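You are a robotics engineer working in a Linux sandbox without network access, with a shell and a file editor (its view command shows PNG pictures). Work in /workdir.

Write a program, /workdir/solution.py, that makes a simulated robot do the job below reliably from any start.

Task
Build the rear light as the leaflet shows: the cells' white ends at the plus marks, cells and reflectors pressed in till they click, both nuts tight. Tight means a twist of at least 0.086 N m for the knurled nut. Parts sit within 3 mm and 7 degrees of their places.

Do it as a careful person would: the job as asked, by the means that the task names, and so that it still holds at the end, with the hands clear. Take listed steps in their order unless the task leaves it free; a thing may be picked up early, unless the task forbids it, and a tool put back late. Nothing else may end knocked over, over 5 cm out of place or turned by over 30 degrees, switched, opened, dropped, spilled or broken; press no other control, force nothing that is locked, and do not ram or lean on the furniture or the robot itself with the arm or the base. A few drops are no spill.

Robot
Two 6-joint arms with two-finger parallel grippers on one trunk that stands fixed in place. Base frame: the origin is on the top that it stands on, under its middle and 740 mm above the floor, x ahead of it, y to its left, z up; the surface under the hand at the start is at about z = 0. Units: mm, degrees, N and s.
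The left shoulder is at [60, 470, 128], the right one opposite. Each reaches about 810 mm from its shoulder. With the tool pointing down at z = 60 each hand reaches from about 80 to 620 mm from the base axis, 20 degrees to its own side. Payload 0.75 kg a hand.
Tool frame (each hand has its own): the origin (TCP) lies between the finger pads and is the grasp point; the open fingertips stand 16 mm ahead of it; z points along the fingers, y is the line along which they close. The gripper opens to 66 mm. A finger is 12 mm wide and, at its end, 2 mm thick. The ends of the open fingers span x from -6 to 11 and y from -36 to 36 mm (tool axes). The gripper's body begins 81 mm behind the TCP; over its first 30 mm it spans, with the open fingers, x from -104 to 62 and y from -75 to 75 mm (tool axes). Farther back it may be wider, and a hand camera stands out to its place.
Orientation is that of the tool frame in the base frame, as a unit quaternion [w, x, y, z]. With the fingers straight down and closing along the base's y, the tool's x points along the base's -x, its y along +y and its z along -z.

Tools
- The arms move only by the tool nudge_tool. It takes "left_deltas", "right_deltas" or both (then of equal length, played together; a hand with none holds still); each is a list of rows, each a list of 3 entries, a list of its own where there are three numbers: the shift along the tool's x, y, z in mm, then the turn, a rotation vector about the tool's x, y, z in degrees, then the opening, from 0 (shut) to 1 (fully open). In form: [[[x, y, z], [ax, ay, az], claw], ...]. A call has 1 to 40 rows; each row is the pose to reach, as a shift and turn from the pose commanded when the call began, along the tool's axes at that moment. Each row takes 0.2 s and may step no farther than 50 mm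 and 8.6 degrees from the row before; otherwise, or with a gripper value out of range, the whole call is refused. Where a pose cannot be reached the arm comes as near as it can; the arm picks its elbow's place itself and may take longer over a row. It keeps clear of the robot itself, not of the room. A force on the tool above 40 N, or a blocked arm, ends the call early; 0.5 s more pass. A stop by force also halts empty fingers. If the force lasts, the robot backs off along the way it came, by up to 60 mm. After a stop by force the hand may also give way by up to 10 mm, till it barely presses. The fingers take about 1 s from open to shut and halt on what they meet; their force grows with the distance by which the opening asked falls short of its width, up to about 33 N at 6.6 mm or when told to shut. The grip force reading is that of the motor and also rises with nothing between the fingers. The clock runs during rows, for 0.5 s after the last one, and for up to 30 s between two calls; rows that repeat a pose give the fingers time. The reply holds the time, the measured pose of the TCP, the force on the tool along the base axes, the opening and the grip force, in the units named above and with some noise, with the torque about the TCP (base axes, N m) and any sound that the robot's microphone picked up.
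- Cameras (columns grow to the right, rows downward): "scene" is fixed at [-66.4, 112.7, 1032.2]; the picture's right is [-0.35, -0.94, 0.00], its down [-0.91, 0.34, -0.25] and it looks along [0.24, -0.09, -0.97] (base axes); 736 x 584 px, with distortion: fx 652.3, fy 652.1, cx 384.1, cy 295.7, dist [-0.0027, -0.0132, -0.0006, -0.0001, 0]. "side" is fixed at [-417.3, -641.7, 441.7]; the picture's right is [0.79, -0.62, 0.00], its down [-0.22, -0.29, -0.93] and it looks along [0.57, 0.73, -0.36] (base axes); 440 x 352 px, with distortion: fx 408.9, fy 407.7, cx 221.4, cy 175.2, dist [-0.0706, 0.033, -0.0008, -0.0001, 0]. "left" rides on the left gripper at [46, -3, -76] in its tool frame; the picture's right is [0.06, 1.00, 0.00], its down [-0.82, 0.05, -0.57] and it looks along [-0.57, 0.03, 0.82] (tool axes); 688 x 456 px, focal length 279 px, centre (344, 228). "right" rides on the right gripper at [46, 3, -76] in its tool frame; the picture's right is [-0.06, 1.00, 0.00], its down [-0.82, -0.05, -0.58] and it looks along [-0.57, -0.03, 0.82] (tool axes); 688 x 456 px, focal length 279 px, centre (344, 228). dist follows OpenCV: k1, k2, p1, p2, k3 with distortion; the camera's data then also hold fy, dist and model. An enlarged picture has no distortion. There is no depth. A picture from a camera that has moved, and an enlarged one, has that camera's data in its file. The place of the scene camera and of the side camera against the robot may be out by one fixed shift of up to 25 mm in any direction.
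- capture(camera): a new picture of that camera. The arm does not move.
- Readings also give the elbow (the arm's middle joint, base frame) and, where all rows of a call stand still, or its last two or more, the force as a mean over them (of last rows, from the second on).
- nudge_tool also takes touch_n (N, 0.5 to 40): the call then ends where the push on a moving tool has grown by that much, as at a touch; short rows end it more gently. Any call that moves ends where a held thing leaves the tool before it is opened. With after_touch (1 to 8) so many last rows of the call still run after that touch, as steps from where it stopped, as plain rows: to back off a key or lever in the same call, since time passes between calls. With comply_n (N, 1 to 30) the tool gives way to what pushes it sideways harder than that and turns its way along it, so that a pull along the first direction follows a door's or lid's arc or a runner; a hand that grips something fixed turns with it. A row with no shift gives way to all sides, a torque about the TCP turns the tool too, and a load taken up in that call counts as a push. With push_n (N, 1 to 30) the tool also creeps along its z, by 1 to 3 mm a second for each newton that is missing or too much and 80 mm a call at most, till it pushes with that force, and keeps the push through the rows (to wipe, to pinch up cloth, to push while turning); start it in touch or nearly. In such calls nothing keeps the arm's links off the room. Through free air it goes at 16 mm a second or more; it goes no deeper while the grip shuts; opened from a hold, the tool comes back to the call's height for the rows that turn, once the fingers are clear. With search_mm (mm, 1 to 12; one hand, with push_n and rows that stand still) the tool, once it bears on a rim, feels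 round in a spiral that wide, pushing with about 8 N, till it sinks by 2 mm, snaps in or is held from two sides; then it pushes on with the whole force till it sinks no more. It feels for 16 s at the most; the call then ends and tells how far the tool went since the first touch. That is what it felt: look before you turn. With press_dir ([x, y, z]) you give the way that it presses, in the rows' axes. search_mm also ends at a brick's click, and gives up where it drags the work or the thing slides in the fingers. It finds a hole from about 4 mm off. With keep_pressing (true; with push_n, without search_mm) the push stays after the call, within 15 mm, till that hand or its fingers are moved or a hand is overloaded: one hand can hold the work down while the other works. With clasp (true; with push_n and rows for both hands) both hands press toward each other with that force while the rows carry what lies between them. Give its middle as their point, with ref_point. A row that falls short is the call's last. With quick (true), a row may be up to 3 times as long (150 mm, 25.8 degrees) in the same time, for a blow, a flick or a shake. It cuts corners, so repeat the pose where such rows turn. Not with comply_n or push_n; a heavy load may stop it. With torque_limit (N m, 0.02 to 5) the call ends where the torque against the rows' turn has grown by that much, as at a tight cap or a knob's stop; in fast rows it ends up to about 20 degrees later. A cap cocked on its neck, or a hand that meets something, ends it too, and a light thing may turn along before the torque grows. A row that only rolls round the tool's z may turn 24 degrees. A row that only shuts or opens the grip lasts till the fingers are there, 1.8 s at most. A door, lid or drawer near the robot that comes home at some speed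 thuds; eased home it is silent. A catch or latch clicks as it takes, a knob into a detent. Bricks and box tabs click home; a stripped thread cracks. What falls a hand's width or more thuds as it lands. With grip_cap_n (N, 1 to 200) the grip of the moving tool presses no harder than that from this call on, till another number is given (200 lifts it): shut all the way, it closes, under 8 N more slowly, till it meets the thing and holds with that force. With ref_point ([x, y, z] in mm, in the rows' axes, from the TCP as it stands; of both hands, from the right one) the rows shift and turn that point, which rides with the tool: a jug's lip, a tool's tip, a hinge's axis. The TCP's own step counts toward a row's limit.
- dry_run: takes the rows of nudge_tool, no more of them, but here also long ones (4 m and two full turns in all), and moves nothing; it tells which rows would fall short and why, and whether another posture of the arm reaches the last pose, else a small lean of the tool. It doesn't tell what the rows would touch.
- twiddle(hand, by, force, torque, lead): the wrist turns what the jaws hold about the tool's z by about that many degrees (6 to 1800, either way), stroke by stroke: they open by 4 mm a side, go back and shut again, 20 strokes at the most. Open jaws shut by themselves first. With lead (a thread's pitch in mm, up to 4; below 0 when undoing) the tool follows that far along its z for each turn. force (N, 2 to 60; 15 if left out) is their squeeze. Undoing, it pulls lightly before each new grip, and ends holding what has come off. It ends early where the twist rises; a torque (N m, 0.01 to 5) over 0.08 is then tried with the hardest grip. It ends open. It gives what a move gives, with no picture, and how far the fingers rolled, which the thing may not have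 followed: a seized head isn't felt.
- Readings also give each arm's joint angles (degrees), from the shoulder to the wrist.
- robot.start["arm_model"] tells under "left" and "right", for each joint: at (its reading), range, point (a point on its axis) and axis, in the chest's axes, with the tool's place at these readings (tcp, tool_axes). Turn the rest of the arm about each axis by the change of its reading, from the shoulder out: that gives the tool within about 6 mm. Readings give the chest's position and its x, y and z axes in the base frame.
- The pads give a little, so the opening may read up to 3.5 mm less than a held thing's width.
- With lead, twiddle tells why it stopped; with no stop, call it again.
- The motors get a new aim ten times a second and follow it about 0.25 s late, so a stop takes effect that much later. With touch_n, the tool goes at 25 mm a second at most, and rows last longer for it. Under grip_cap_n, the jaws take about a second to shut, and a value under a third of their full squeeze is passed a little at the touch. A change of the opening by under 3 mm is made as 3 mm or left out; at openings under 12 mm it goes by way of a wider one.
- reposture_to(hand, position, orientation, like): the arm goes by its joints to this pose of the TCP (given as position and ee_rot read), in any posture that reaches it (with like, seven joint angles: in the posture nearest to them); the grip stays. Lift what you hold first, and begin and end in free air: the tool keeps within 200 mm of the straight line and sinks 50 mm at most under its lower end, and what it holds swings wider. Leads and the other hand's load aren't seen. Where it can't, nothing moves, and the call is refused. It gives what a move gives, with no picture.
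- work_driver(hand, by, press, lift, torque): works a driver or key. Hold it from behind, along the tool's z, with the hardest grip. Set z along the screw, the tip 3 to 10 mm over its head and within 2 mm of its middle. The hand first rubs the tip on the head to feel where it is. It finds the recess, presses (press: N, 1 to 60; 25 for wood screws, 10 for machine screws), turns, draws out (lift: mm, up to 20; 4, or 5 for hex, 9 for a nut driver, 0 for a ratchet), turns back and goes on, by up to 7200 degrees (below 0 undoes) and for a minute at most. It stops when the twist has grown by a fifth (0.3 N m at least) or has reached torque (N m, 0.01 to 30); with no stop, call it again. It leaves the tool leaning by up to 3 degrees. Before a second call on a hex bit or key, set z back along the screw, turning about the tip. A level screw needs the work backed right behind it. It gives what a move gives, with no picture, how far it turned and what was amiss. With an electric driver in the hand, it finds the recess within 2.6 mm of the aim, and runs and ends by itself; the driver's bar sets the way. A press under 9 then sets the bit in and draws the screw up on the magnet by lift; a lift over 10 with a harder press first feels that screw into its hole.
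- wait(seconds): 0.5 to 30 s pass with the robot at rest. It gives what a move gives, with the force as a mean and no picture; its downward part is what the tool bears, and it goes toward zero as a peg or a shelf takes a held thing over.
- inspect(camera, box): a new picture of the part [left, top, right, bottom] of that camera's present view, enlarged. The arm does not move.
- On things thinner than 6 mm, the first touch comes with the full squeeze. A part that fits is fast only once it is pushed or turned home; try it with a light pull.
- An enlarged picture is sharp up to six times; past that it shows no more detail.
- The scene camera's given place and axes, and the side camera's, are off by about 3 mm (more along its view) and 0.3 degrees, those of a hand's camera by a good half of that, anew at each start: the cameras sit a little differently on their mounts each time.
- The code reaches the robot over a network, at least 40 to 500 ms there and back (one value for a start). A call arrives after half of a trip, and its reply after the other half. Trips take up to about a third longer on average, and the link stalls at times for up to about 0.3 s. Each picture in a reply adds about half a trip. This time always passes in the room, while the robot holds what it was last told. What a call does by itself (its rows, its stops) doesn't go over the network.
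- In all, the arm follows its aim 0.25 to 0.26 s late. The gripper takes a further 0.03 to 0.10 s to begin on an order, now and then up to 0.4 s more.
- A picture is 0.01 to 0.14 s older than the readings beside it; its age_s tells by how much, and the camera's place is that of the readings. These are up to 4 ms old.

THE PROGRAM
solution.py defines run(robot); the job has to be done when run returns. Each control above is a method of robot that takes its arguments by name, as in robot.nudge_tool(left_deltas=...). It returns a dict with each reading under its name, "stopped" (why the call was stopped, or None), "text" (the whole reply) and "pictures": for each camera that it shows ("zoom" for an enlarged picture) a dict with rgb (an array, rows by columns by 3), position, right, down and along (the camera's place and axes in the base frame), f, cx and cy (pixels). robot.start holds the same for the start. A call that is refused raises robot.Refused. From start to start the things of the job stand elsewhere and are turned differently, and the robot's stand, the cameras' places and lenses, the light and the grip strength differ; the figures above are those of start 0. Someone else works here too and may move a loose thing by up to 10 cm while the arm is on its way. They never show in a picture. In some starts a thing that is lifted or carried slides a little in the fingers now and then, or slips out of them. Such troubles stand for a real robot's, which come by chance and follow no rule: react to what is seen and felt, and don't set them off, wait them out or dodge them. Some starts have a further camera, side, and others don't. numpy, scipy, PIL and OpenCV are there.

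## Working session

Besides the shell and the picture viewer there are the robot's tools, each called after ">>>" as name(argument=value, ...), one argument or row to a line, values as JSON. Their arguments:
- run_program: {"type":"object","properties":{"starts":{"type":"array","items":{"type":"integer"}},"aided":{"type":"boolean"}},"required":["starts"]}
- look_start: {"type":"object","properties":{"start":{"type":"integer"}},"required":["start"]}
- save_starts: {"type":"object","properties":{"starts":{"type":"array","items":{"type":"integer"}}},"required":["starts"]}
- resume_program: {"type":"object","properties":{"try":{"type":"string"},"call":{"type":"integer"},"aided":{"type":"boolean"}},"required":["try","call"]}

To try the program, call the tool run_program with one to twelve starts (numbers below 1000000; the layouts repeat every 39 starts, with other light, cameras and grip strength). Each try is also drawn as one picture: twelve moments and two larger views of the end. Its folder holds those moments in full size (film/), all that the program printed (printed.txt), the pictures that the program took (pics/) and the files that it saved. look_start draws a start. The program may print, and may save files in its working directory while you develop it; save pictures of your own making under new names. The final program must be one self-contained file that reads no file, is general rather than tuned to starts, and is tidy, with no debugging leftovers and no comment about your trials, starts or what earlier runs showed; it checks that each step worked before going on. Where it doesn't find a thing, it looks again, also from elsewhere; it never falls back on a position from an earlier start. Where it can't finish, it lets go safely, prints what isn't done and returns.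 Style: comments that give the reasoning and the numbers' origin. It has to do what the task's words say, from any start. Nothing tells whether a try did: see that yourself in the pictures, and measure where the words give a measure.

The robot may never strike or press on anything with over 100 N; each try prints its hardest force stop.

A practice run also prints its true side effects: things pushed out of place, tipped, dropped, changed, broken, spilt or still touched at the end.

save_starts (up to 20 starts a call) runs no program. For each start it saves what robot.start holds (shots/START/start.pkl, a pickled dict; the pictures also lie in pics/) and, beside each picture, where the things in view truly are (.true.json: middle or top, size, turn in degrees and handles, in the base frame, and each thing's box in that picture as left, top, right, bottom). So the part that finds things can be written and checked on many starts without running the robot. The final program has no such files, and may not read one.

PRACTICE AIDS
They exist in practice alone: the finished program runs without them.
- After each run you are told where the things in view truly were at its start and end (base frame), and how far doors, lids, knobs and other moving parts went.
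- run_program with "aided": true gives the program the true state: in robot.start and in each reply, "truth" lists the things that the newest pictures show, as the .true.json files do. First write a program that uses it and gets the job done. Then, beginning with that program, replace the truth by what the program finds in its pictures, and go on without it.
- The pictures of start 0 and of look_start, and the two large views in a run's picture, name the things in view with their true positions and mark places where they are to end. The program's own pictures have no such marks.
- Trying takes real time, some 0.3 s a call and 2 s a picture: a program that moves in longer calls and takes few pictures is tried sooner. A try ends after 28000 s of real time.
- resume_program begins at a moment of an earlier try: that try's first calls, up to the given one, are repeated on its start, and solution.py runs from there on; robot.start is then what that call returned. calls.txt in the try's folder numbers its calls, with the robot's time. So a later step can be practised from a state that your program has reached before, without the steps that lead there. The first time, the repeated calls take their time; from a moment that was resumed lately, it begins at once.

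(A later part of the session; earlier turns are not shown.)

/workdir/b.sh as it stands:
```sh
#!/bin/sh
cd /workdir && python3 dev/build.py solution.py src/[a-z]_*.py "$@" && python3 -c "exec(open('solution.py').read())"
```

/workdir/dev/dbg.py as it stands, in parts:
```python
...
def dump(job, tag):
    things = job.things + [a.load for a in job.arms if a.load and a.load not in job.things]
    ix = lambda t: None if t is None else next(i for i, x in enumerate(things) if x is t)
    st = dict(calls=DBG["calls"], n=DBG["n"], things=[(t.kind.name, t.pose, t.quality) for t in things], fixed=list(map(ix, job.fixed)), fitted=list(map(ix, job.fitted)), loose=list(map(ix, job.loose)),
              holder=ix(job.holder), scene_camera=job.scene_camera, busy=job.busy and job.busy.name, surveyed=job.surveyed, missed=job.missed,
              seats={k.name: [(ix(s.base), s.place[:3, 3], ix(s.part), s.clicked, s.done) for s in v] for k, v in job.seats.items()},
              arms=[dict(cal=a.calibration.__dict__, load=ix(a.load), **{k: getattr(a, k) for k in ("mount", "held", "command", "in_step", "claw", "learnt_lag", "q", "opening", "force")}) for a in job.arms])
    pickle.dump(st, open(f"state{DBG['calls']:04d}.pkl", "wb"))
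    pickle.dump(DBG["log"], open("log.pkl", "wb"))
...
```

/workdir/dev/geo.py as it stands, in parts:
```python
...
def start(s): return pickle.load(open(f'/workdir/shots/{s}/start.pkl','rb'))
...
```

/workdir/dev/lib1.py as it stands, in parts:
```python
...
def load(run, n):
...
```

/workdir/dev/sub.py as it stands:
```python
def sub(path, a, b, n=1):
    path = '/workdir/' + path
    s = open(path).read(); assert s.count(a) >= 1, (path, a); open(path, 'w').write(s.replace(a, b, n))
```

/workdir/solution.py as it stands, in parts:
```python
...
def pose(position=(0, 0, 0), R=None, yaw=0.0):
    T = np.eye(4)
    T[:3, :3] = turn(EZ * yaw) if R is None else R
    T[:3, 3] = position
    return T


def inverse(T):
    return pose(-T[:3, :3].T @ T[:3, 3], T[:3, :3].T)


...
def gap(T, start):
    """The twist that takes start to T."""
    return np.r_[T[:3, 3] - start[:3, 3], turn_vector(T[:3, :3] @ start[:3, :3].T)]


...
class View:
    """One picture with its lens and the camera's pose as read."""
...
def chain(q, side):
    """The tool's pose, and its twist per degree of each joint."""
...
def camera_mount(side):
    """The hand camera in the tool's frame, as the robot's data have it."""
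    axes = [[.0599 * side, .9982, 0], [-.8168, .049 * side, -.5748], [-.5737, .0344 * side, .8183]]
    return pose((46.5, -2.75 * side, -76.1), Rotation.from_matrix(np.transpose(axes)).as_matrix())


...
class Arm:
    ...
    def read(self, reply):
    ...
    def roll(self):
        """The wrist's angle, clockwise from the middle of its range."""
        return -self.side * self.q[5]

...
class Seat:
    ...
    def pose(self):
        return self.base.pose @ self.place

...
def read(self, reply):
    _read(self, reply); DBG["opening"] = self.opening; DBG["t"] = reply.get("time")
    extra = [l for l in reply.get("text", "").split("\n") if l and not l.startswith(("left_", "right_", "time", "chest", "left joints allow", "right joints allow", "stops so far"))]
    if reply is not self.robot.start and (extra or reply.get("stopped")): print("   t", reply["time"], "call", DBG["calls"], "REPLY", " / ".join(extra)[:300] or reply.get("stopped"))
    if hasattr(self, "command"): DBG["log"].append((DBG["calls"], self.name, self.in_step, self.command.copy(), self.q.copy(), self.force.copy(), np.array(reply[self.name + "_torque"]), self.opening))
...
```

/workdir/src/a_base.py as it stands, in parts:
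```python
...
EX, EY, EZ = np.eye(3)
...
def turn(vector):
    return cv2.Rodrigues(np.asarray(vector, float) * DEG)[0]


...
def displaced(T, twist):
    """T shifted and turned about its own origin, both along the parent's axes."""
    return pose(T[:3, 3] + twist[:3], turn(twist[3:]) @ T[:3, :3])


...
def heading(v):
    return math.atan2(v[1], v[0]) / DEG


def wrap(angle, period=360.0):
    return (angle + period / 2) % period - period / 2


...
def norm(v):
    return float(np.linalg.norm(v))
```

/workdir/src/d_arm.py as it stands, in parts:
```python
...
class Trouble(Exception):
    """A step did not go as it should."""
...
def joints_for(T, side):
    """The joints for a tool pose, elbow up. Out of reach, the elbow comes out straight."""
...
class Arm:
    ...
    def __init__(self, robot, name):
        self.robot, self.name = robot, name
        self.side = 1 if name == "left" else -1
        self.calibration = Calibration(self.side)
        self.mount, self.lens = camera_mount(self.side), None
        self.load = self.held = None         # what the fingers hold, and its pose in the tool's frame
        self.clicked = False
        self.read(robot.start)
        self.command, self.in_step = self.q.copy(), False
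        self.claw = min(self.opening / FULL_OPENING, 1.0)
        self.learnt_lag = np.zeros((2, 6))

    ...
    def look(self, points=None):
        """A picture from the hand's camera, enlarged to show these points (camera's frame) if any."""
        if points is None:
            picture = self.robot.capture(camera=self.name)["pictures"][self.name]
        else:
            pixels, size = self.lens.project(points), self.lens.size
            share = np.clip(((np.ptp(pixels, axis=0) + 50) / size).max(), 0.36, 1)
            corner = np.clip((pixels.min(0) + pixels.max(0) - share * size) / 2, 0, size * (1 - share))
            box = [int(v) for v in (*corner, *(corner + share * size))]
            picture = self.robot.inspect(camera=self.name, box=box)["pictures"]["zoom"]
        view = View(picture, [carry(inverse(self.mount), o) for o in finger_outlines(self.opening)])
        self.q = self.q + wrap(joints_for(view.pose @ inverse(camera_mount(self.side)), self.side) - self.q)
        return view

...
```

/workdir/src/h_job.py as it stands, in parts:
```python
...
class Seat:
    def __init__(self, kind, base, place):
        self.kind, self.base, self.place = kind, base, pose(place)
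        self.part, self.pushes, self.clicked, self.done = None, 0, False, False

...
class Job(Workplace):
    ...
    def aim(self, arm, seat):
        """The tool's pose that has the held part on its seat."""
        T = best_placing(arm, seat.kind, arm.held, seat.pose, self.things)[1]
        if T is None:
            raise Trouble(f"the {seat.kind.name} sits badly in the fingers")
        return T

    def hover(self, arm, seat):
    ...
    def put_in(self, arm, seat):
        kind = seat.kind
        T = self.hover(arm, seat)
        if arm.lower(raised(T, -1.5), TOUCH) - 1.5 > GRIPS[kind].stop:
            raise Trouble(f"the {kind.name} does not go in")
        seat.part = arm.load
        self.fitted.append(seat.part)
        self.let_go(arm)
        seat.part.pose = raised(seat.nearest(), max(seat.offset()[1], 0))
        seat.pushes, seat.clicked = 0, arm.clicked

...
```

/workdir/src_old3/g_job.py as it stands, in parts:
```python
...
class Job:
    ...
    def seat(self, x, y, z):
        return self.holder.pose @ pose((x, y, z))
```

```bash
cd /workdir && cat > dev/qc.py <<'EOF'
# reading-derived against picture-derived tool pose, in the saved starts
import pickle, sys, glob, numpy as np
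exec(open('/workdir/solution.py').read().split('# ---------------- development only')[0])
np.set_printoptions(linewidth=220, suppress=True, precision=2)
for s in (0, 1, 2, 3, 5, 8, 16, 17):
    st = pickle.load(open(f'shots/{s}/start.pkl', 'rb'))
    for name, side in (('left', 1), ('right', -1)):
        q = np.delete(st[name + '_joint angles'], 2); T, J = chain(q, side)
        v = View(st['pictures'][name]); P = v.pose @ inverse(camera_mount(side))
        r = st[name + '_ee_rot']; R = pose(st[name + '_position'], Rotation.from_quat(np.roll(r, -1)).as_matrix())
        print(s, name, 'pic - read', gap(P, R), 'joints - read', gap(T, R))
EOF
python3 dev/qc.py
```

```text
0 left pic - read [ 0.54 -0.37  0.08  0.02  0.09 -0.03] joints - read [ 0.28 -0.21  0.08  0.04  0.17  0.03]
0 right pic - read [-0.44 -0.36 -0.11  0.   -0.01 -0.16] joints - read [ 0.18  0.02 -0.55 -0.08  0.09 -0.04]
1 left pic - read [ 0.13  0.15  0.02 -0.01  0.06  0.09] joints - read [-0.04  0.03 -0.06  0.02  0.1   0.06]
1 right pic - read [-0.4  -0.58 -0.24 -0.06  0.01 -0.08] joints - read [ 0.2   0.71 -0.12 -0.04  0.06 -0.04]
2 left pic - read [0.04 0.22 0.12 0.   0.09 0.03] joints - read [-0.04 -0.5  -0.27 -0.03  0.07 -0.06]
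2 right pic - read [ 0.31 -0.6  -0.32  0.06  0.1  -0.05] joints - read [ 0.44 -0.04 -0.37 -0.05  0.08 -0.04]
3 left pic - read [-0.02 -0.48  0.24 -0.05  0.05  0.06] joints - read [0.38 0.02 0.36 0.01 0.01 0.04]
3 right pic - read [-0.62  0.35 -0.27 -0.09  0.05 -0.08] joints - read [ 0.73  0.23 -0.23 -0.05  0.05 -0.03]
5 left pic - read [ 0.41  0.38  0.27  0.06 -0.01 -0.02] joints - read [ 0.6   0.26  0.1  -0.02  0.01 -0.06]
5 right pic - read [ 0.33 -0.62 -0.22  0.1  -0.03  0.07] joints - read [ 0.22  0.41  0.27  0.09 -0.03  0.08]
8 left pic - read [ 0.21 -0.27 -0.03 -0.11 -0.    0.04] joints - read [ 0.48  0.01 -0.6   0.02  0.1   0.04]
8 right pic - read [-0.26  0.3  -0.09 -0.16 -0.05  0.02] joints - read [ 0.72  0.34  0.06 -0.07  0.    0.02]
16 left pic - read [ 0.1  -0.22  0.08  0.04  0.01 -0.08] joints - read [ 0.22 -0.06 -0.31  0.07  0.03  0.04]
16 right pic - read [-0.29 -0.67 -0.16  0.14  0.01 -0.07] joints - read [ 0.27  0.09 -0.09  0.08  0.08 -0.  ]
17 left pic - read [ 0.16  0.1  -0.12  0.08  0.11  0.01] joints - read [ 0.45 -0.18  0.02  0.02  0.1   0.04]
17 right pic - read [-0.17 -0.46 -0.14  0.06  0.13 -0.07] joints - read [ 0.08  0.63  0.07  0.07  0.05 -0.03]
```

```bash
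cd /workdir && ls runs/033_start55/pics | grep json | sed -n 14,24p | tr '\n' ' '; grep -n "capture\|inspect" runs/033_start55/calls.txt | sed -n 10,22p | tr '\n' ' '; cat > dev/qd.py <<'EOF'
import pickle, sys, glob, json, os, numpy as np
exec(open('/workdir/solution.py').read().split('# ---------------- development only')[0])
np.set_printoptions(linewidth=220, suppress=True, precision=2)
def diffs(d):
    log = pickle.load(open(d + '/log.pkl', 'rb'))
    calls = [l.split() for l in open(d + '/calls.txt') if l[0].isdigit()]
    pcalls = [int(c[0]) for c in calls if c[3] in ('capture', 'inspect')]
    files = sorted(glob.glob(d + '/pics/*.json'), key=lambda f: int(os.path.basename(f).split('_')[0]))
    files = [f for f in files if not os.path.basename(f).startswith('000')]
    out = []
    cams = []
    for f in files:
        j = json.load(open(f)); u, _, vt = np.linalg.svd(np.array([j[k] for k in ("right", "down", "along")], float).T)
        cams.append(pose(j['position'], u @ vt))
    return log, pcalls, files, cams
log, pcalls, files, cams = diffs(sys.argv[1])
print(len(pcalls), len(files), pcalls[:20], [os.path.basename(f) for f in files[:20]])
EOF
python3 dev/qd.py runs/033_start55
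```

```text
018_zoom.json 021_right.json 022_right.json 024_right.json 027_right.json 030_right.json 034_right.json 037_right.json 038_zoom.json 052_zoom.json 057_zoom.json 16:16 15.7 s inspect 18:18 33.9 s capture 19:19 34.1 s capture 21:21 38.5 s capture 23:23 44.2 s capture 26:26 49.2 s capture 28:28 55.7 s capture 31:31 59.8 s capture 32:32 60.3 s inspect 43:43 74.8 s inspect 47:47 80.7 s inspect 48:48 81.0 s capture 54:54 85.6 s inspect 140 140 [7, 8, 9, 10, 11, 12, 13, 14, 15, 16, 18, 19, 21, 23, 26, 28, 31, 32, 43, 47] ['009_scene.json', '010_zoom.json', '011_zoom.json', '012_zoom.json', '013_zoom.json', '014_zoom.json', '015_zoom.json', '016_zoom.json', '017_zoom.json', '018_zoom.json', '021_right.json', '022_right.json', '024_right.json', '027_right.json', '030_right.json', '034_right.json', '037_right.json', '038_zoom.json', '052_zoom.json', '057_zoom.json']
```

```bash
cd /workdir && python3 - <<'EOF'
s=open('dev/qd.py').read()
s=s[:s.index("print(len(pcalls)")]+'''
rows=[]
for c, f, cam in zip(pcalls, files, cams):
    if cam[2, 3] > 600: continue
    prev = [r for r in log if r[0] < c]
    if not prev: continue
    r = prev[-1]; side = 1 if r[1] == 'left' else -1
    T = chain(r[4], side)[0]; P = cam @ inverse(camera_mount(side))
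    if norm(gap(P, T)[:3]) > 10: continue
    g = gap(P, T); t = inverse(T) @ P
    rows.append(np.r_[side, g[:3], t[:3, 3], wrap(joints_for(P, side) - r[4])])
    if len(sys.argv) > 2: print(c, r[0], r[1][0], 'base', g[:3], 'tool', t[:3, 3], 'dq', wrap(joints_for(P, side) - r[4]), 'yaw %.0f' % heading(T[:3, 0]))
rows = np.array(rows)
for side in (1, -1):
    x = rows[rows[:, 0] == side, 1:]
    if len(x): print(sys.argv[1], side, len(x), 'mean', x.mean(0), '\\n      std', x.std(0))
'''
open('dev/qd.py','w').write(s)
EOF
python3 dev/qd.py runs/033_start55 v | sed -n '1,75p;128,140p' | cut -c1-150; for r in 028_start55 028_start57 028_start72; do python3 dev/qd.py runs/$r; done
```

```text
18 17 r base [-0.91 -0.04 -0.  ] tool [ 0.91 -0.04 -0.  ] dq [ 0.11 -0.23  0.37 -0.05 -0.29  0.09] yaw -180
19 17 r base [-0.9   0.07  0.  ] tool [ 0.9   0.07 -0.01] dq [ 0.12 -0.22  0.34 -0.05 -0.29  0.09] yaw -180
21 20 r base [-0.78 -0.11 -0.48] tool [ 0.17 -0.8   0.43] dq [ 0.07 -0.14  0.33  0.01 -0.26  0.19] yaw 109
23 22 r base [-0.81  0.03 -0.23] tool [-0.02  0.82  0.18] dq [ 0.05 -0.17  0.31  0.08 -0.29  0.15] yaw -91
26 25 r base [-0.92 -0.04  0.3 ] tool [-0.9   0.06 -0.36] dq [ 0.06 -0.23  0.33  0.08 -0.24  0.06] yaw -1
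28 27 r base [-0.51  0.12 -0.25] tool [0.53 0.12 0.22] dq [ 0.07 -0.14  0.3  -0.05 -0.3   0.06] yaw 179
31 30 r base [-1.04 -0.15 -0.43] tool [ 0.3  -1.03  0.37] dq [ 0.06 -0.23  0.5   0.02 -0.33  0.11] yaw 114
32 30 r base [-1.05 -0.16 -0.53] tool [ 0.3  -1.05  0.47] dq [ 0.06 -0.22  0.49  0.02 -0.32  0.1 ] yaw 114
43 42 r base [-0.46 -0.37 -0.11] tool [-0.15 -0.58  0.08] dq [ 0.08 -0.2   0.39 -0.19 -0.28  0.48] yaw 114
47 46 r base [-0.84 -0.02 -0.07] tool [ 0.84 -0.02  0.01] dq [ 0.09 -0.19  0.34 -0.02 -0.29  0.18] yaw -180
48 46 r base [-0.96 -0.55 -1.28] tool [ 1.05 -0.53  1.22] dq [ 0.07 -0.19  0.59 -0.03 -0.5   0.16] yaw -180
54 53 r base [-0.83  0.09 -0.05] tool [ 0.83  0.1  -0.01] dq [ 0.1  -0.18  0.32 -0.03 -0.31  0.14] yaw -180
60 59 r base [-0.57  0.01 -0.43] tool [0.6  0.02 0.38] dq [ 0.07 -0.13  0.32 -0.04 -0.34  0.15] yaw -180
73 72 r base [-0.72  0.22  0.15] tool [ 0.71  0.21 -0.21] dq [ 0.07 -0.15  0.22  0.03 -0.21  0.16] yaw 180
74 72 r base [-0.71  0.24  0.25] tool [ 0.69  0.23 -0.31] dq [ 0.07 -0.16  0.22  0.03 -0.22  0.16] yaw 180
77 76 r base [-0.95  0.12 -0.64] tool [0.99 0.11 0.59] dq [ 0.14 -0.14  0.36 -0.06 -0.43  0.21] yaw 179
78 76 r base [-0.95  0.15 -0.84] tool [0.99 0.14 0.78] dq [ 0.14 -0.13  0.39 -0.06 -0.49  0.21] yaw 179
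88 87 r base [-0.94  0.15  0.1 ] tool [ 0.93  0.15 -0.16] dq [ 0.13 -0.1   0.15 -0.04 -0.14  0.21] yaw -180
92 91 r base [-0.84  0.26 -0.22] tool [0.86 0.25 0.16] dq [ 0.1  -0.14  0.29 -0.01 -0.32  0.14] yaw 179
93 91 r base [-0.87  0.2  -0.64] tool [0.92 0.19 0.58] dq [ 0.1  -0.1   0.29 -0.01 -0.31  0.14] yaw 179
106 105 r base [-0.72  0.02  0.02] tool [ 0.71  0.01 -0.07] dq [ 0.08 -0.16  0.27 -0.02 -0.25  0.14] yaw 180
118 117 r base [-0.73 -0.14 -0.15] tool [ 0.74 -0.14  0.1 ] dq [ 0.08 -0.2   0.37 -0.05 -0.32  0.17] yaw 180
119 117 r base [-0.73 -0.04 -0.15] tool [ 0.74 -0.04  0.1 ] dq [ 0.09 -0.18  0.34 -0.05 -0.31  0.18] yaw 180
124 123 l base [ 0.35 -0.58  0.05] tool [-0.35 -0.58 -0.05] dq [ 0.03  0.53 -1.01 -0.1   0.52  0.06] yaw 180
125 123 l base [ 0.36 -0.7   0.15] tool [-0.36 -0.7  -0.16] dq [ 0.03  0.58 -1.14 -0.1   0.57  0.06] yaw 180
127 126 l base [ 0.41 -0.43  0.19] tool [ 0.32 -0.5  -0.2 ] dq [ 0.02  0.37 -0.75 -0.11  0.41  0.12] yaw -105
129 128 l base [ 0.58 -0.45  0.09] tool [-0.51  0.52 -0.1 ] dq [-0.04  0.08 -0.16  0.01 -0.02  0.11] yaw 96
133 132 l base [ 0.01 -0.27  0.41] tool [-0.04  0.29 -0.4 ] dq [ 0.    0.36 -0.77  0.03  0.51  0.04] yaw 5
135 134 l base [ 0.29 -0.26  0.14] tool [-0.25 -0.29 -0.14] dq [ 0.02  0.23 -0.47 -0.09  0.26  0.09] yaw -175
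138 137 l base [ 0.21 -0.09  0.01] tool [ 0.11  0.2  -0.01] dq [-0.02  0.08 -0.14  0.03  0.09  0.11] yaw 37
139 137 l base [ 0.2  -0.09 -0.19] tool [0.12 0.18 0.19] dq [-0.02  0.09 -0.13  0.04  0.07  0.11] yaw 37
150 149 l base [ 0.44 -0.39  0.26] tool [-0.09 -0.58 -0.25] dq [ 0.05  0.09 -0.23 -0.15  0.09  0.11] yaw -142
154 153 l base [ 0.33  0.17 -1.1 ] tool [ 0.43 -0.41  0.99] dq [-0.04  0.08  0.06  0.01 -0.08  0.06] yaw 6
155 153 l base [ 0.64  0.36 -1.5 ] tool [ 0.79 -0.65  1.32] dq [-0.07  0.09  0.1   0.01 -0.11  0.07] yaw 6
167 166 l base [ 0.31 -0.1   0.06] tool [ 0.3   0.15 -0.05] dq [-0.02  0.13 -0.27 -0.03  0.2   0.09] yaw 6
176 175 l base [ 0.28 -0.18 -0.1 ] tool [0.26 0.18 0.13] dq [-0.04  0.15 -0.26  0.06  0.16  0.1 ] yaw 6
177 175 l base [ 0.26 -0.16 -0.19] tool [0.26 0.13 0.22] dq [-0.04  0.16 -0.27  0.07  0.17  0.1 ] yaw 6
180 179 l base [ 0.44 -0.29 -0.4 ] tool [-0.43  0.33  0.39] dq [-0.03  0.11 -0.03 -0.04 -0.09  0.05] yaw 112
181 179 l base [ 0.43 -0.36 -0.82] tool [-0.46  0.33  0.82] dq [-0.02  0.18 -0.02 -0.04 -0.15  0.06] yaw 112
191 190 l base [ 0.15 -0.58  0.26] tool [-0.6  -0.1  -0.23] dq [ 0.06  0.03 -0.1  -0.09  0.    0.15] yaw 113
195 194 l base [ 0.41 -0.32  0.2 ] tool [ 0.37  0.31 -0.27] dq [-0.04  0.08 -0.21  0.04  0.05  0.08] yaw 5
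196 194 l base [ 0.42 -0.34  0.09] tool [ 0.38  0.35 -0.17] dq [-0.04  0.07 -0.16  0.04 -0.01  0.07] yaw 5
205 204 l base [ 0.18 -0.22  0.04] tool [ 0.15  0.23 -0.08] dq [-0.03  0.16 -0.3   0.06  0.19  0.02] yaw 6
217 216 l base [ 0.25 -0.31 -0.02] tool [ 0.22  0.33 -0.05] dq [ 0.    0.25 -0.46 -0.03  0.26  0.04] yaw 5
218 216 l base [ 0.25 -0.3  -0.11] tool [0.23 0.34 0.05] dq [ 0.    0.25 -0.44 -0.03  0.24  0.04] yaw 5
222 221 r base [-0.56  0.19 -0.12] tool [0.59 0.05 0.08] dq [ 0.09 -0.11  0.19 -0.03 -0.21  0.16] yaw 166
223 221 r base [-0.45  0.3  -0.01] tool [ 0.51  0.18 -0.02] dq [ 0.09 -0.1   0.15 -0.03 -0.19  0.16] yaw 166
235 234 r base [-0.8  -0.14  0.28] tool [ 0.72 -0.34 -0.32] dq [ 0.07 -0.21  0.27 -0.01 -0.19  0.13] yaw 166
239 238 r base [-0.81  0.26  0.2 ] tool [-0.25  0.79 -0.26] dq [ 0.08 -0.15  0.21  0.03 -0.2   0.08] yaw -91
240 238 r base [-0.83  0.4   0.89] tool [-0.38  0.77 -0.96] dq [ 0.09 -0.23  0.22  0.05 -0.24  0.12] yaw -91
251 250 r base [-0.92 -0.02 -0.49] tool [0.02 0.95 0.43] dq [ 0.06 -0.18  0.39  0.07 -0.36  0.15] yaw -91
265 264 r base [-0.82  0.18  0.96] tool [-0.17  0.76 -1.02] dq [ 0.07 -0.17  0.1   0.07 -0.03  0.11] yaw -91
266 264 r base [-0.84  0.14  1.43] tool [-0.12  0.74 -1.49] dq [ 0.07 -0.17  0.01  0.07  0.1   0.11] yaw -91
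280 279 r base [-1.08  0.33 -0.06] tool [-0.31  1.09 -0.01] dq [ 0.1  -0.19  0.33  0.06 -0.34  0.12] yaw -91
286 285 r base [-0.79  0.33 -0.07] tool [-0.33  0.8   0.02] dq [ 0.07 -0.14  0.25  0.07 -0.28  0.14] yaw -91
302 301 r base [-0.96  0.44 -0.18] tool [-0.43  0.97  0.12] dq [ 0.09 -0.13  0.26  0.07 -0.3   0.07] yaw -91
315 314 r base [-1.08  0.06  0.45] tool [-0.05  1.05 -0.52] dq [ 0.11 -0.28  0.39  0.01 -0.33  0.12] yaw -91
316 314 r base [-1.07  0.09  0.57] tool [-0.08  1.04 -0.63] dq [ 0.11 -0.3   0.39  0.01 -0.34  0.11] yaw -91
322 321 r base [-0.77 -0.1   0.02] tool [ 0.1   0.77 -0.07] dq [ 0.05 -0.18  0.31  0.05 -0.25  0.03] yaw -90
337 336 r base [-0.83  0.36 -0.03] tool [-0.36  0.83 -0.  ] dq [ 0.08 -0.15  0.27  0.07 -0.31  0.14] yaw -90
338 336 r base [-0.84  0.24  0.26] tool [-0.25  0.82 -0.29] dq [ 0.07 -0.18  0.25  0.07 -0.25  0.13] yaw -90
353 352 r base [-0.66 -0.1  -0.59] tool [0.17 0.69 0.54] dq [ 0.05 -0.1   0.29  0.04 -0.28  0.11] yaw -90
359 358 r base [-1.02 -0.2  -0.61] tool [0.28 1.05 0.53] dq [ 0.07 -0.16  0.4   0.07 -0.35  0.07] yaw -90
365 364 r base [-0.84  0.15 -0.17] tool [-0.12  0.85  0.15] dq [ 0.07 -0.17  0.32  0.07 -0.35  0.04] yaw -90
378 377 r base [-0.71  0.23  0.37] tool [-0.27  0.69 -0.37] dq [ 0.08 -0.18  0.23  0.01 -0.25  0.02] yaw -90
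379 377 r base [-0.59  0.24  0.48] tool [-0.29  0.57 -0.47] dq [ 0.07 -0.18  0.21  0.01 -0.24  0.02] yaw -90
392 391 r base [-1.26 -0.15 -0.48] tool [0.22 1.28 0.39] dq [ 0.1  -0.18  0.41  0.06 -0.34  0.1 ] yaw -90
412 411 r base [-0.97  0.19 -0.16] tool [-0.16  0.98  0.14] dq [ 0.1  -0.15  0.3   0.04 -0.31  0.05] yaw -90
423 422 r base [-1.03  0.18 -0.18] tool [-0.15  1.04  0.16] dq [ 0.11 -0.15  0.3   0.02 -0.31  0.13] yaw -90
437 436 r base [-0.64 -0.01 -0.08] tool [0.02 0.64 0.05] dq [ 0.04 -0.14  0.26  0.06 -0.26  0.08] yaw -90
438 436 r base [-0.4  -0.1   0.03] tool [ 0.09  0.4  -0.06] dq [ 0.02 -0.15  0.25  0.05 -0.25  0.08] yaw -90
444 443 r base [-0.82 -0.01 -0.39] tool [0.09 0.83 0.34] dq [ 0.07 -0.14  0.32  0.03 -0.33  0.03] yaw -90
451 450 r base [-0.92 -0.03 -0.22] tool [0.07 0.93 0.17] dq [ 0.06 -0.16  0.33  0.09 -0.31  0.04] yaw -90
472 471 r base [-0.96  0.09 -0.29] tool [-0.04  0.97  0.25] dq [ 0.1  -0.15  0.33  0.03 -0.34  0.03] yaw -90
487 486 r base [-0.72  0.07  0.33] tool [-0.13  0.7  -0.34] dq [ 0.07 -0.19  0.27  0.02 -0.27  0.04] yaw -90
891 889 r base [-1.11  0.05 -0.39] tool [-0.05  1.13  0.33] dq [ 0.11 -0.19  0.41 -0.   -0.34  0.11] yaw -90
899 898 r base [-0.91  0.13 -0.24] tool [-0.12  0.93  0.19] dq [ 0.09 -0.15  0.32  0.02 -0.26  0.15] yaw -91
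900 898 r base [-0.92  0.11 -0.46] tool [-0.1   0.95  0.4 ] dq [ 0.09 -0.14  0.33  0.02 -0.28  0.15] yaw -91
runs/033_start55 1 22 mean [ 0.33 -0.27 -0.11  0.04  0.    0.09 -0.01  0.19 -0.33 -0.02  0.15  0.08] 
      std [0.14 0.23 0.46 0.36 0.39 0.42 0.03 0.15 0.32 0.06 0.2  0.03]
runs/033_start55 -1 108 mean [-0.85  0.06 -0.19  0.19  0.31  0.14  0.09 -0.16  0.31  0.01 -0.28  0.13] 
      std [0.17 0.2  0.41 0.54 0.63 0.41 0.04 0.05 0.1  0.06 0.08 0.07]
runs/028_start55 1 129 mean [ 0.22 -0.27  0.17 -0.11 -0.1  -0.15  0.05  0.05 -0.12 -0.06  0.03  0.12] 
      std [0.19 0.16 0.23 0.24 0.33 0.22 0.06 0.08 0.14 0.06 0.11 0.08]
runs/028_start55 -1 124 mean [-0.84  0.1  -0.13  0.29  0.05  0.07  0.09 -0.21  0.3   0.01 -0.23  0.13] 
      std [0.18 0.18 0.24 0.81 0.23 0.24 0.05 0.1  0.2  0.05 0.14 0.05]
runs/028_start57 1 46 mean [ 0.28 -0.22  0.01 -0.23 -0.11 -0.    0.01 -0.    0.01 -0.07 -0.1   0.13] 
      std [0.21 0.22 0.46 0.29 0.27 0.45 0.03 0.05 0.08 0.05 0.09 0.05]
runs/028_start57 -1 65 mean [-0.75 -0.18 -0.16  0.18  0.52  0.12  0.09 -0.19  0.37 -0.05 -0.25  0.07] 
      std [0.17 0.2  0.39 0.41 0.47 0.37 0.03 0.09 0.16 0.05 0.1  0.05]
runs/028_start72 1 44 mean [-0.21  0.28 -0.05 -0.05  0.07  0.03 -0.04 -0.11  0.19  0.11 -0.13  0.02] 
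      std [0.24 0.15 0.37 0.33 0.31 0.37 0.03 0.06 0.08 0.08 0.08 0.04]
runs/028_start72 -1 60 mean [ 0.39 -0.29 -0.09  0.14 -0.11  0.06 -0.1   0.02 -0.    0.09  0.02 -0.11] 
      std [0.2  0.25 0.45 0.37 0.42 0.44 0.05 0.05 0.09 0.06 0.08 0.06]
```

```bash
cd /workdir && cat > /tmp/e3.py <<'EOF'
exec(open('dev/sub.py').read())
sub('src/d_arm.py', '''        self.q = self.q + wrap(joints_for(view.pose @ inverse(camera_mount(self.side)), self.side) - self.q)
''', '''        # The camera's place tells how the arm has crept since the last reading, but the two differ
        # by a fixed amount of up to 1 mm as well.
        self.offsets.append(gap(view.pose, chain(self.q, self.side)[0] @ camera_mount(self.side)))
        T = displaced(view.pose, -np.median(self.offsets, axis=0)) @ inverse(camera_mount(self.side))
        self.q = self.q + wrap(joints_for(T, self.side) - self.q)
''')
sub('src/d_arm.py', "self.mount, self.lens = camera_mount(self.side), None", "self.mount, self.lens, self.offsets = camera_mount(self.side), None, []")
sub('src/h_job.py', "self.part, self.pushes, self.clicked, self.done = None, 0, False, False", "self.part, self.misses, self.pushes, self.clicked, self.done = None, 0, 0, False, False")
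sub('src/h_job.py', '''        """The tool's pose that has the held part on its seat."""''', '''        """The tool's pose that has the held part on its seat. After each miss it lies farther along
        a spiral, out to the 0.9 mm that the measurements may be off."""''')
sub('src/h_job.py', '''            raise Trouble(f"the {seat.kind.name} sits badly in the fingers")
        return T
''', '''            raise Trouble(f"the {seat.kind.name} sits badly in the fingers")
        return pose(turn(EZ * 137.5 * seat.misses) @ EX * min(0.3 * seat.misses, 0.9)) @ T
''')
sub('src/h_job.py', '''            raise Trouble(f"the {kind.name} does not go in")''', '''            seat.misses += 1
            raise Trouble(f"the {kind.name} does not go in")''')
sub('dev/dbg.py', '("mount", "held", "command"', '("mount", "offsets", "held", "command"')
EOF
python3 /tmp/e3.py; ./b.sh dev/dbg.py; grep -n "nearest\|def nearest" src/h_job.py | head
```

```text
31:    def nearest(self):
38:        off, axis = gap(self.part.pose, self.nearest()), 0 if self.kind is CELL else 2
180:        seat.part.pose = raised(seat.nearest(), max(seat.offset()[1], 0))
281:        seat.part.pose = seat.nearest()
```

>>> run_program(
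  starts=[55,47,76],
  aided=true,
)

```text
start 55: the program ran to its end; ended at 1024 s after 618 calls; force stops 1, the hardest at 41 N; side effects: none; picture: runs/035_start55/film.png
truly, at the start (base frame, mm): diode board middle [421.0, -77.0, 7.0], turned -156.0 degrees; mirror cup middle [233.0, -42.0, 5.0], turned 125.0 degrees; light cover middle [347.0, -212.0, 11.0], turned 165.0 degrees; battery cell middle [171.0, 202.0, 7.0], turned 13.0 degrees; prism reflector middle [311.0, -297.0, 5.0], turned -95.0 degrees; knurled nut middle [197.0, -181.0, 6.0], turned 104.0 degrees; battery cell middle [407.0, 52.0, 7.0], turned 121.0 degrees; prism reflector middle [328.0, -431.0, 5.0], turned 178.0 degrees; knurled nut middle [75.0, -214.0, 6.0], turned 58.0 degrees; rear light leaflet middle [597.0, -25.0, 133.0], turned -99.0 degrees
truly, at the end (base frame, mm): diode board middle [310.0, -40.0, 37.0], turned -90.0 degrees; mirror cup middle [310.0, -39.0, 44.0], turned 126.0 degrees; light cover middle [310.0, -40.0, 49.0], turned -90.0 degrees; battery cell middle [310.0, -2.0, 39.0], turned -90.0 degrees; prism reflector middle [310.0, -8.0, 62.0], turned -90.0 degrees; knurled nut middle [310.0, -101.0, 63.0], turned 121.0 degrees; battery cell middle [310.0, -78.0, 39.0], turned -90.0 degrees; prism reflector middle [310.0, -73.0, 62.0], turned -90.0 degrees; knurled nut middle [310.0, 21.0, 63.0], turned 31.0 degrees; scrap tray middle [265.0, 850.0, 15.0], turned -90.0 degrees; rusty sprocket middle [400.0, 870.0, 6.0], turned -80.0 degrees
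 [ 0.03 -0.18 -0.41  0.94 -0.42 -0.07]
   held right [ 1.9   0.05 20.07] lean 1 open 41.9
== put_in right reflector[309. -20.] | call 577 t 967.9 real 775
   [93] check_hand reflector share 0.98 n 58 strain 0.1 moved [-0.04  0.    0.07 -0.21 -0.04  0.06]
   [94] sight_holder holder share 1.00 n 29 strain 0.4 moved [ 0.09 -0.16 -0.02  0.02  0.01  0.01]
   come_down True calls 4 miss [0.28 0.02 0.14]
   [95] check_hand reflector share 0.95 n 56 strain 0.2 moved [-0.07  0.01  0.18 -0.31 -0.08 -0.05]
   [96] check_cover cover share 0.81 n 68 strain 1.0 moved [ 0.46 -0.25  0.18  0.    0.03 -0.05]
      lower d 5.7 push 0: part [ 0.66 32.99 57.44] tilt [-0.   -0.54] yaw 179.8 F [ 5.7 10.4 11.6] open 41.9
      lower d 2.4 push 0: part [ 0.66 32.99 57.44] tilt [-0.   -0.54] yaw 179.8 F [ 5.26  9.5  11.75] open 41.9
      lower d 0.0 push 3: part [ 0.52 33.   57.45] tilt [ 0.07 -0.6 ] yaw 179.8 F [-0.1 -0.9  9.3] open 41.9
      lower d 0.0 push 6: part [ 0.64 32.94 57.34] tilt [ 0.05 -0.61] yaw 179.8 F [ 5.  10.  14.4] open 41.9
== make_fast reflector[308. -20.] | call 595 t 988.5 real 794
== inspect_seat reflector[308. -20.] | call 595 t 988.5 real 794
   [97] sight_holder holder share 1.00 n 55 strain 0.5 moved [-0.16 -0.13 -0.02  0.01 -0.03  0.  ]
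   [98] check_place reflector share 0.95 n 84 strain 0.6 moved [-0.18  0.4   0.31  0.1  -0.12 -0.12]
   seat [ -0.24  33.1   57.13  -0.13  -0.02 179.95] offset [0.38 0.56 0.2 ] ([310.0, -8.0, 63.0], -90.0, 0)
== press_home reflector[308. -20.] | call 598 t 989.5 real 797
   come_down True calls 5 miss [0.67 1.06 0.3 ]
      lower d 6.0 push 0: tips [ 0.85 36.29 68.4 ] tilt [0.07 0.02] yaw 61.4 F [1.5 3.3 5.2] open 0.0
      lower d 6.0 push 0: tips [ 1.39 36.55 67.28] tilt [-0.02 -0.12] yaw 61.2 F [ 6.3 11.1 12.5] open 0.0
      lower d 0.0 push 3: tips [ 1.4  36.48 67.26] tilt [-0.04 -0.16] yaw 61.2 F [-1.9 -3.5  6.8] open 0.0
      lower d 0.0 push 6: tips [ 1.31 36.32 67.16] tilt [-0.08 -0.05] yaw 61.2 F [ 5.8  9.6 11.7] open 0.0
      lower d 0.0 push 9: tips [ 1.08 36.25 67.17] tilt [ 0.01 -0.07] yaw 61.2 F [ 1.7  2.  14. ] open 0.0
      lower d 0.0 push 12: tips [ 1.07 36.18 67.09] tilt [ 0.13 -0.11] yaw 61.1 F [ 1.7  2.8 17.3] open 0.0
      lower d 0.0 push 15: tips [ 0.77 36.27 67.  ] tilt [ 0.14 -0.1 ] yaw 61.1 F [ 0.   0.4 19.5] open 0.0
   t 1011.2 call 613 REPLY heard: snap
      lower d 0.0 push 18: tips [ 1.25 36.07 66.21] tilt [ 0.13 -0.09] yaw 61.1 F [ 4.5  9.8 23.8] open 0.0
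END calls 618 real 819

start 47: the program ran to its end; ended at 1236 s after 739 calls; force stops 0; side effects: none; picture: runs/035_start47/film.png
truly, at the start (base frame, mm): diode board middle [412.0, 199.0, 7.0], turned -35.0 degrees; mirror cup middle [77.0, 51.0, 5.0], turned -172.0 degrees; light cover middle [363.0, -200.0, 11.0], turned -58.0 degrees; battery cell middle [262.0, 196.0, 10.0], turned 85.0 degrees; prism reflector middle [9.0, -256.0, 5.0], turned 36.0 degrees; knurled nut middle [177.0, -85.0, 6.0], turned 90.0 degrees; battery cell middle [413.0, 83.0, 7.0], turned 37.0 degrees; prism reflector middle [193.0, -291.0, 5.0], turned 57.0 degrees; knurled nut middle [157.0, -153.0, 6.0], turned -3.0 degrees; rear light leaflet middle [585.0, 52.0, 133.0], turned -90.0 degrees
truly, at the end (base frame, mm): diode board middle [260.0, 10.0, 37.0], turned -90.0 degrees; light cover middle [259.0, 9.0, 49.0], turned 90.0 degrees; battery cell middle [260.0, -28.0, 39.0], turned -90.0 degrees; prism reflector middle [259.0, 42.0, 62.0], turned 90.0 degrees; knurled nut middle [260.0, -51.0, 63.0], turned 89.0 degrees; battery cell middle [260.0, 48.0, 39.0], turned -90.0 degrees; prism reflector middle [259.0, -23.0, 62.0], turned 90.0 degrees; knurled nut middle [260.0, 71.0, 63.0], turned 54.0 degrees; scrap tray middle [215.0, 900.0, 15.0], turned -90.0 degrees; rusty sprocket middle [350.0, 920.0, 6.0], turned -80.0 degrees; carrier clip box middle [660.0, 500.0, 55.0], turned -88.0 degrees
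[0.  2.  4.1] open 54.0
      lower d 3.5 push 0: tips [-251.41 -264.59    3.88] tilt [ 0.05 -0.03] yaw 36.2 F [0.3 1.7 4.6] open 54.0
   [94] check_hand reflector share 0.98 n 58 strain 0.9 moved [ 0.07  0.52  0.92  1.64 -0.06 -0.06]
   held right [ 0.48  0.01 20.14] lean 0 open 41.8
== put_in right reflector[261.  30.] | call 703 t 1180.3 real 897
   [95] check_hand reflector share 0.93 n 55 strain 1.4 moved [ 0.07 -1.3   1.4   1.86  0.23  0.01]
   [96] sight_holder holder share 1.00 n 27 strain 0.3 moved [ 0.09 -0.04 -0.1   0.02  0.01  0.01]
   come_down True calls 5 miss [ 0.39 -0.52  0.17]
   [97] check_hand reflector share 0.98 n 58 strain 0.2 moved [-0.04  0.02  0.01 -0.16 -0.13 -0.02]
   [98] check_cover cover share 0.92 n 78 strain 0.7 moved [-0.38 -0.26  0.   -0.01  0.04 -0.03]
      lower d 5.2 push 0: part [-0.3  32.72 58.4 ] tilt [ 0.13 -0.4 ] yaw -179.8 F [ 2.3  4.2 10.7] open 41.8
      lower d 0.0 push 3: part [-0.46 32.51 58.19] tilt [ 0.23 -0.39] yaw -179.9 F [ -4.  -11.5   4.4] open 41.8
      lower d 0.0 push 6: part [-0.46 32.5  58.1 ] tilt [ 0.23 -0.39] yaw -179.9 F [ 0.8  3.1 11.3] open 41.8
== make_fast reflector[261.  30.] | call 721 t 1204.5 real 919
== inspect_seat reflector[261.  30.] | call 721 t 1204.5 real 919
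   [99] sight_holder holder share 0.94 n 49 strain 1.8 moved [ 0.34 -0.69  0.    0.08  0.03  0.01]
   [100] check_place reflector share 0.99 n 87 strain 0.9 moved [ 0.01 -0.31 -0.42  1.11 -0.04 -0.09]
   seat [  -0.46   31.84   58.12    0.18    1.04 -179.86] offset [0.53 1.54 1.12] ([260.0, 42.0, 63.0], 90.0, 0)
== press_home reflector[261.  30.] | call 724 t 1205.8 real 922
   come_down True calls 2 miss [0.08 0.47 0.44]
      lower d 6.0 push 0: tips [ 1.27 35.38 67.65] tilt [-0.12 -0.58] yaw 68.1 F [2.4 7.4 7.8] open 0.0
      lower d 6.0 push 0: tips [ 1.38 35.83 67.56] tilt [-0.22 -0.83] yaw 68.1 F [ 4.4 10.6 13.5] open 0.0
      lower d 0.0 push 3: tips [ 1.28 35.51 67.66] tilt [-0.19 -0.75] yaw 68.1 F [-4.9 -9.2  5.3] open 0.0
      lower d 0.0 push 6: tips [ 1.11 35.33 67.46] tilt [-0.02 -0.56] yaw 68.0 F [-2.1 -5.2  9. ] open 0.0
      lower d 0.0 push 9: tips [ 1.12 35.25 67.36] tilt [ 0.02 -0.47] yaw 68.0 F [ -4.7 -12.1  11. ] open 0.0
      lower d 0.0 push 12: tips [ 1.21 35.33 67.26] tilt [ 0.03 -0.43] yaw 68.0 F [-0.6 -0.4 16.8] open 0.0
   t 1222.8 call 735 REPLY heard: snap
      lower d 0.0 push 15: tips [ 0.72 35.31 66.27] tilt [ 0.07 -0.38] yaw 68.1 F [-3.5 -9.5 15.7] open 0.0
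END calls 739 real 945

start 76: the program ran to its end; ended at 1128 s after 681 calls; force stops 0; side effects: none; picture: runs/035_start76/film.png
truly, at the start (base frame, mm): diode board middle [466.0, -6.0, 7.0], turned -6.0 degrees; mirror cup middle [230.0, 192.0, 5.0], turned 107.0 degrees; light cover middle [339.0, -246.0, 11.0], turned 144.0 degrees; battery cell middle [480.0, 242.0, 7.0], turned -112.0 degrees; prism reflector middle [133.0, -205.0, 5.0], turned -130.0 degrees; knurled nut middle [211.0, -161.0, 6.0], turned 13.0 degrees; battery cell middle [435.0, 181.0, 7.0], turned 145.0 degrees; prism reflector middle [124.0, -329.0, 5.0], turned -138.0 degrees; knurled nut middle [144.0, -97.0, 6.0], turned -69.0 degrees; rear light leaflet middle [615.0, -90.0, 133.0], turned -86.0 degrees
truly, at the end (base frame, mm): diode board middle [310.0, 11.0, 37.0], turned -91.0 degrees; mirror cup middle [309.0, 11.0, 44.0], turned 107.0 degrees; light cover middle [310.0, 10.0, 49.0], turned -90.0 degrees; battery cell middle [310.0, 48.0, 39.0], turned -90.0 degrees; prism reflector middle [310.0, -22.0, 62.0], turned -89.0 degrees; knurled nut middle [310.0, -51.0, 63.0], turned 13.0 degrees; battery cell middle [311.0, -28.0, 39.0], turned -90.0 degrees; prism reflector middle [310.0, 43.0, 62.0], turned 90.0 degrees; knurled nut middle [310.0, 71.0, 63.0], turned -57.0 degrees; scrap tray middle [265.0, 900.0, 15.0], turned -90.0 degrees; rusty sprocket middle [400.0, 920.0, 6.0], turned -80.0 degrees
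lt [5.88 5.24] yaw 42.3 F [0.1 0.6 6.2] open 54.1
   [95] check_hand reflector share 0.97 n 59 strain 0.5 moved [ 0.13  0.21 -0.33  0.71  0.11 -0.04]
   held right [ 0.96  0.13 20.3 ] lean 8 open 42.6
== put_in right reflector[303.  41.] | call 642 t 1058.8 real 808
   [96] check_hand reflector share 0.98 n 61 strain 0.5 moved [-0.15  0.08 -0.11 -0.22 -0.35 -0.08]
   [97] sight_holder holder share 0.95 n 86 strain 0.6 moved [ 0.15  0.08 -0.15  0.02  0.03  0.01]
   come_down True calls 5 miss [ 0.16 -0.1   0.12]
   [98] check_hand reflector share 0.98 n 61 strain 0.0 moved [-0.   -0.01  0.04 -0.    0.03 -0.01]
   [99] check_cover cover share 0.83 n 119 strain 0.8 moved [ 0.46  0.18 -0.04 -0.01  0.04  0.  ]
      lower d 5.1 push 0: part [ 0.15 32.81 57.58] tilt [0.22 0.09] yaw 0.0 F [4.4 6.  9.5] open 42.6
      lower d 2.3 push 0: part [ 0.15 32.81 57.58] tilt [0.22 0.09] yaw 0.0 F [3.94 6.13 9.31] open 42.6
      lower d 0.0 push 3: part [ 0.15 32.66 57.58] tilt [0.26 0.13] yaw 0.1 F [ -8.2 -14.2   3.3] open 42.6
      lower d 0.0 push 6: part [ 0.14 32.65 57.48] tilt [0.25 0.13] yaw 0.2 F [ 0.4  1.6 11. ] open 42.6
== make_fast reflector[303.  41.] | call 661 t 1085.4 real 836
== inspect_seat reflector[303.  41.] | call 661 t 1085.4 real 836
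   [100] sight_holder holder share 0.79 n 113 strain 0.3 moved [ 0.05 -0.11 -0.02  0.02  0.03  0.01]
   [101] check_place reflector share 0.98 n 86 strain 1.0 moved [ 0.14  0.96  0.25  0.35 -0.    0.04]
   seat [ 0.19 32.24 57.62  0.37 -0.27  0.04] offset [1.   0.8  0.34] ([310.0, 43.0, 63.0], 90.0, 0)
== press_home reflector[303.  41.] | call 664 t 1086.5 real 839
   come_down True calls 3 miss [0.7  0.82 0.59]
      lower d 6.0 push 0: tips [ 1.85 28.69 67.61] tilt [-0.26  0.33] yaw -60.1 F [-5.3  7.8  3.7] open 0.0
      lower d 6.0 push 0: tips [ 2.05 28.49 67.52] tilt [-0.24  0.28] yaw -60.1 F [-2.   3.   9.4] open 0.0
      lower d 0.0 push 3: tips [ 1.95 28.49 67.52] tilt [-0.23  0.27] yaw -60.1 F [ 2.9 -4.5 12. ] open 0.0
      lower d 0.0 push 6: tips [ 1.91 28.57 67.42] tilt [-0.15  0.29] yaw -60.0 F [-0.8  2.4  9.9] open 0.0
      lower d 0.0 push 9: tips [ 1.58 28.94 67.43] tilt [-0.07  0.17] yaw -60.0 F [-3.1  5.6 12.1] open 0.0
      lower d 0.0 push 12: tips [ 1.4  29.01 67.23] tilt [-0.11  0.25] yaw -60.0 F [ 1.2 -1.8 19.3] open 0.0
   t 1115.5 call 677 REPLY heard: snap
      lower d 0.0 push 15: tips [ 1.98 29.01 66.4 ] tilt [-0.05  0.11] yaw -60.0 F [-2.9  5.9 17.7] open 0.0
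END calls 681 real 865
```

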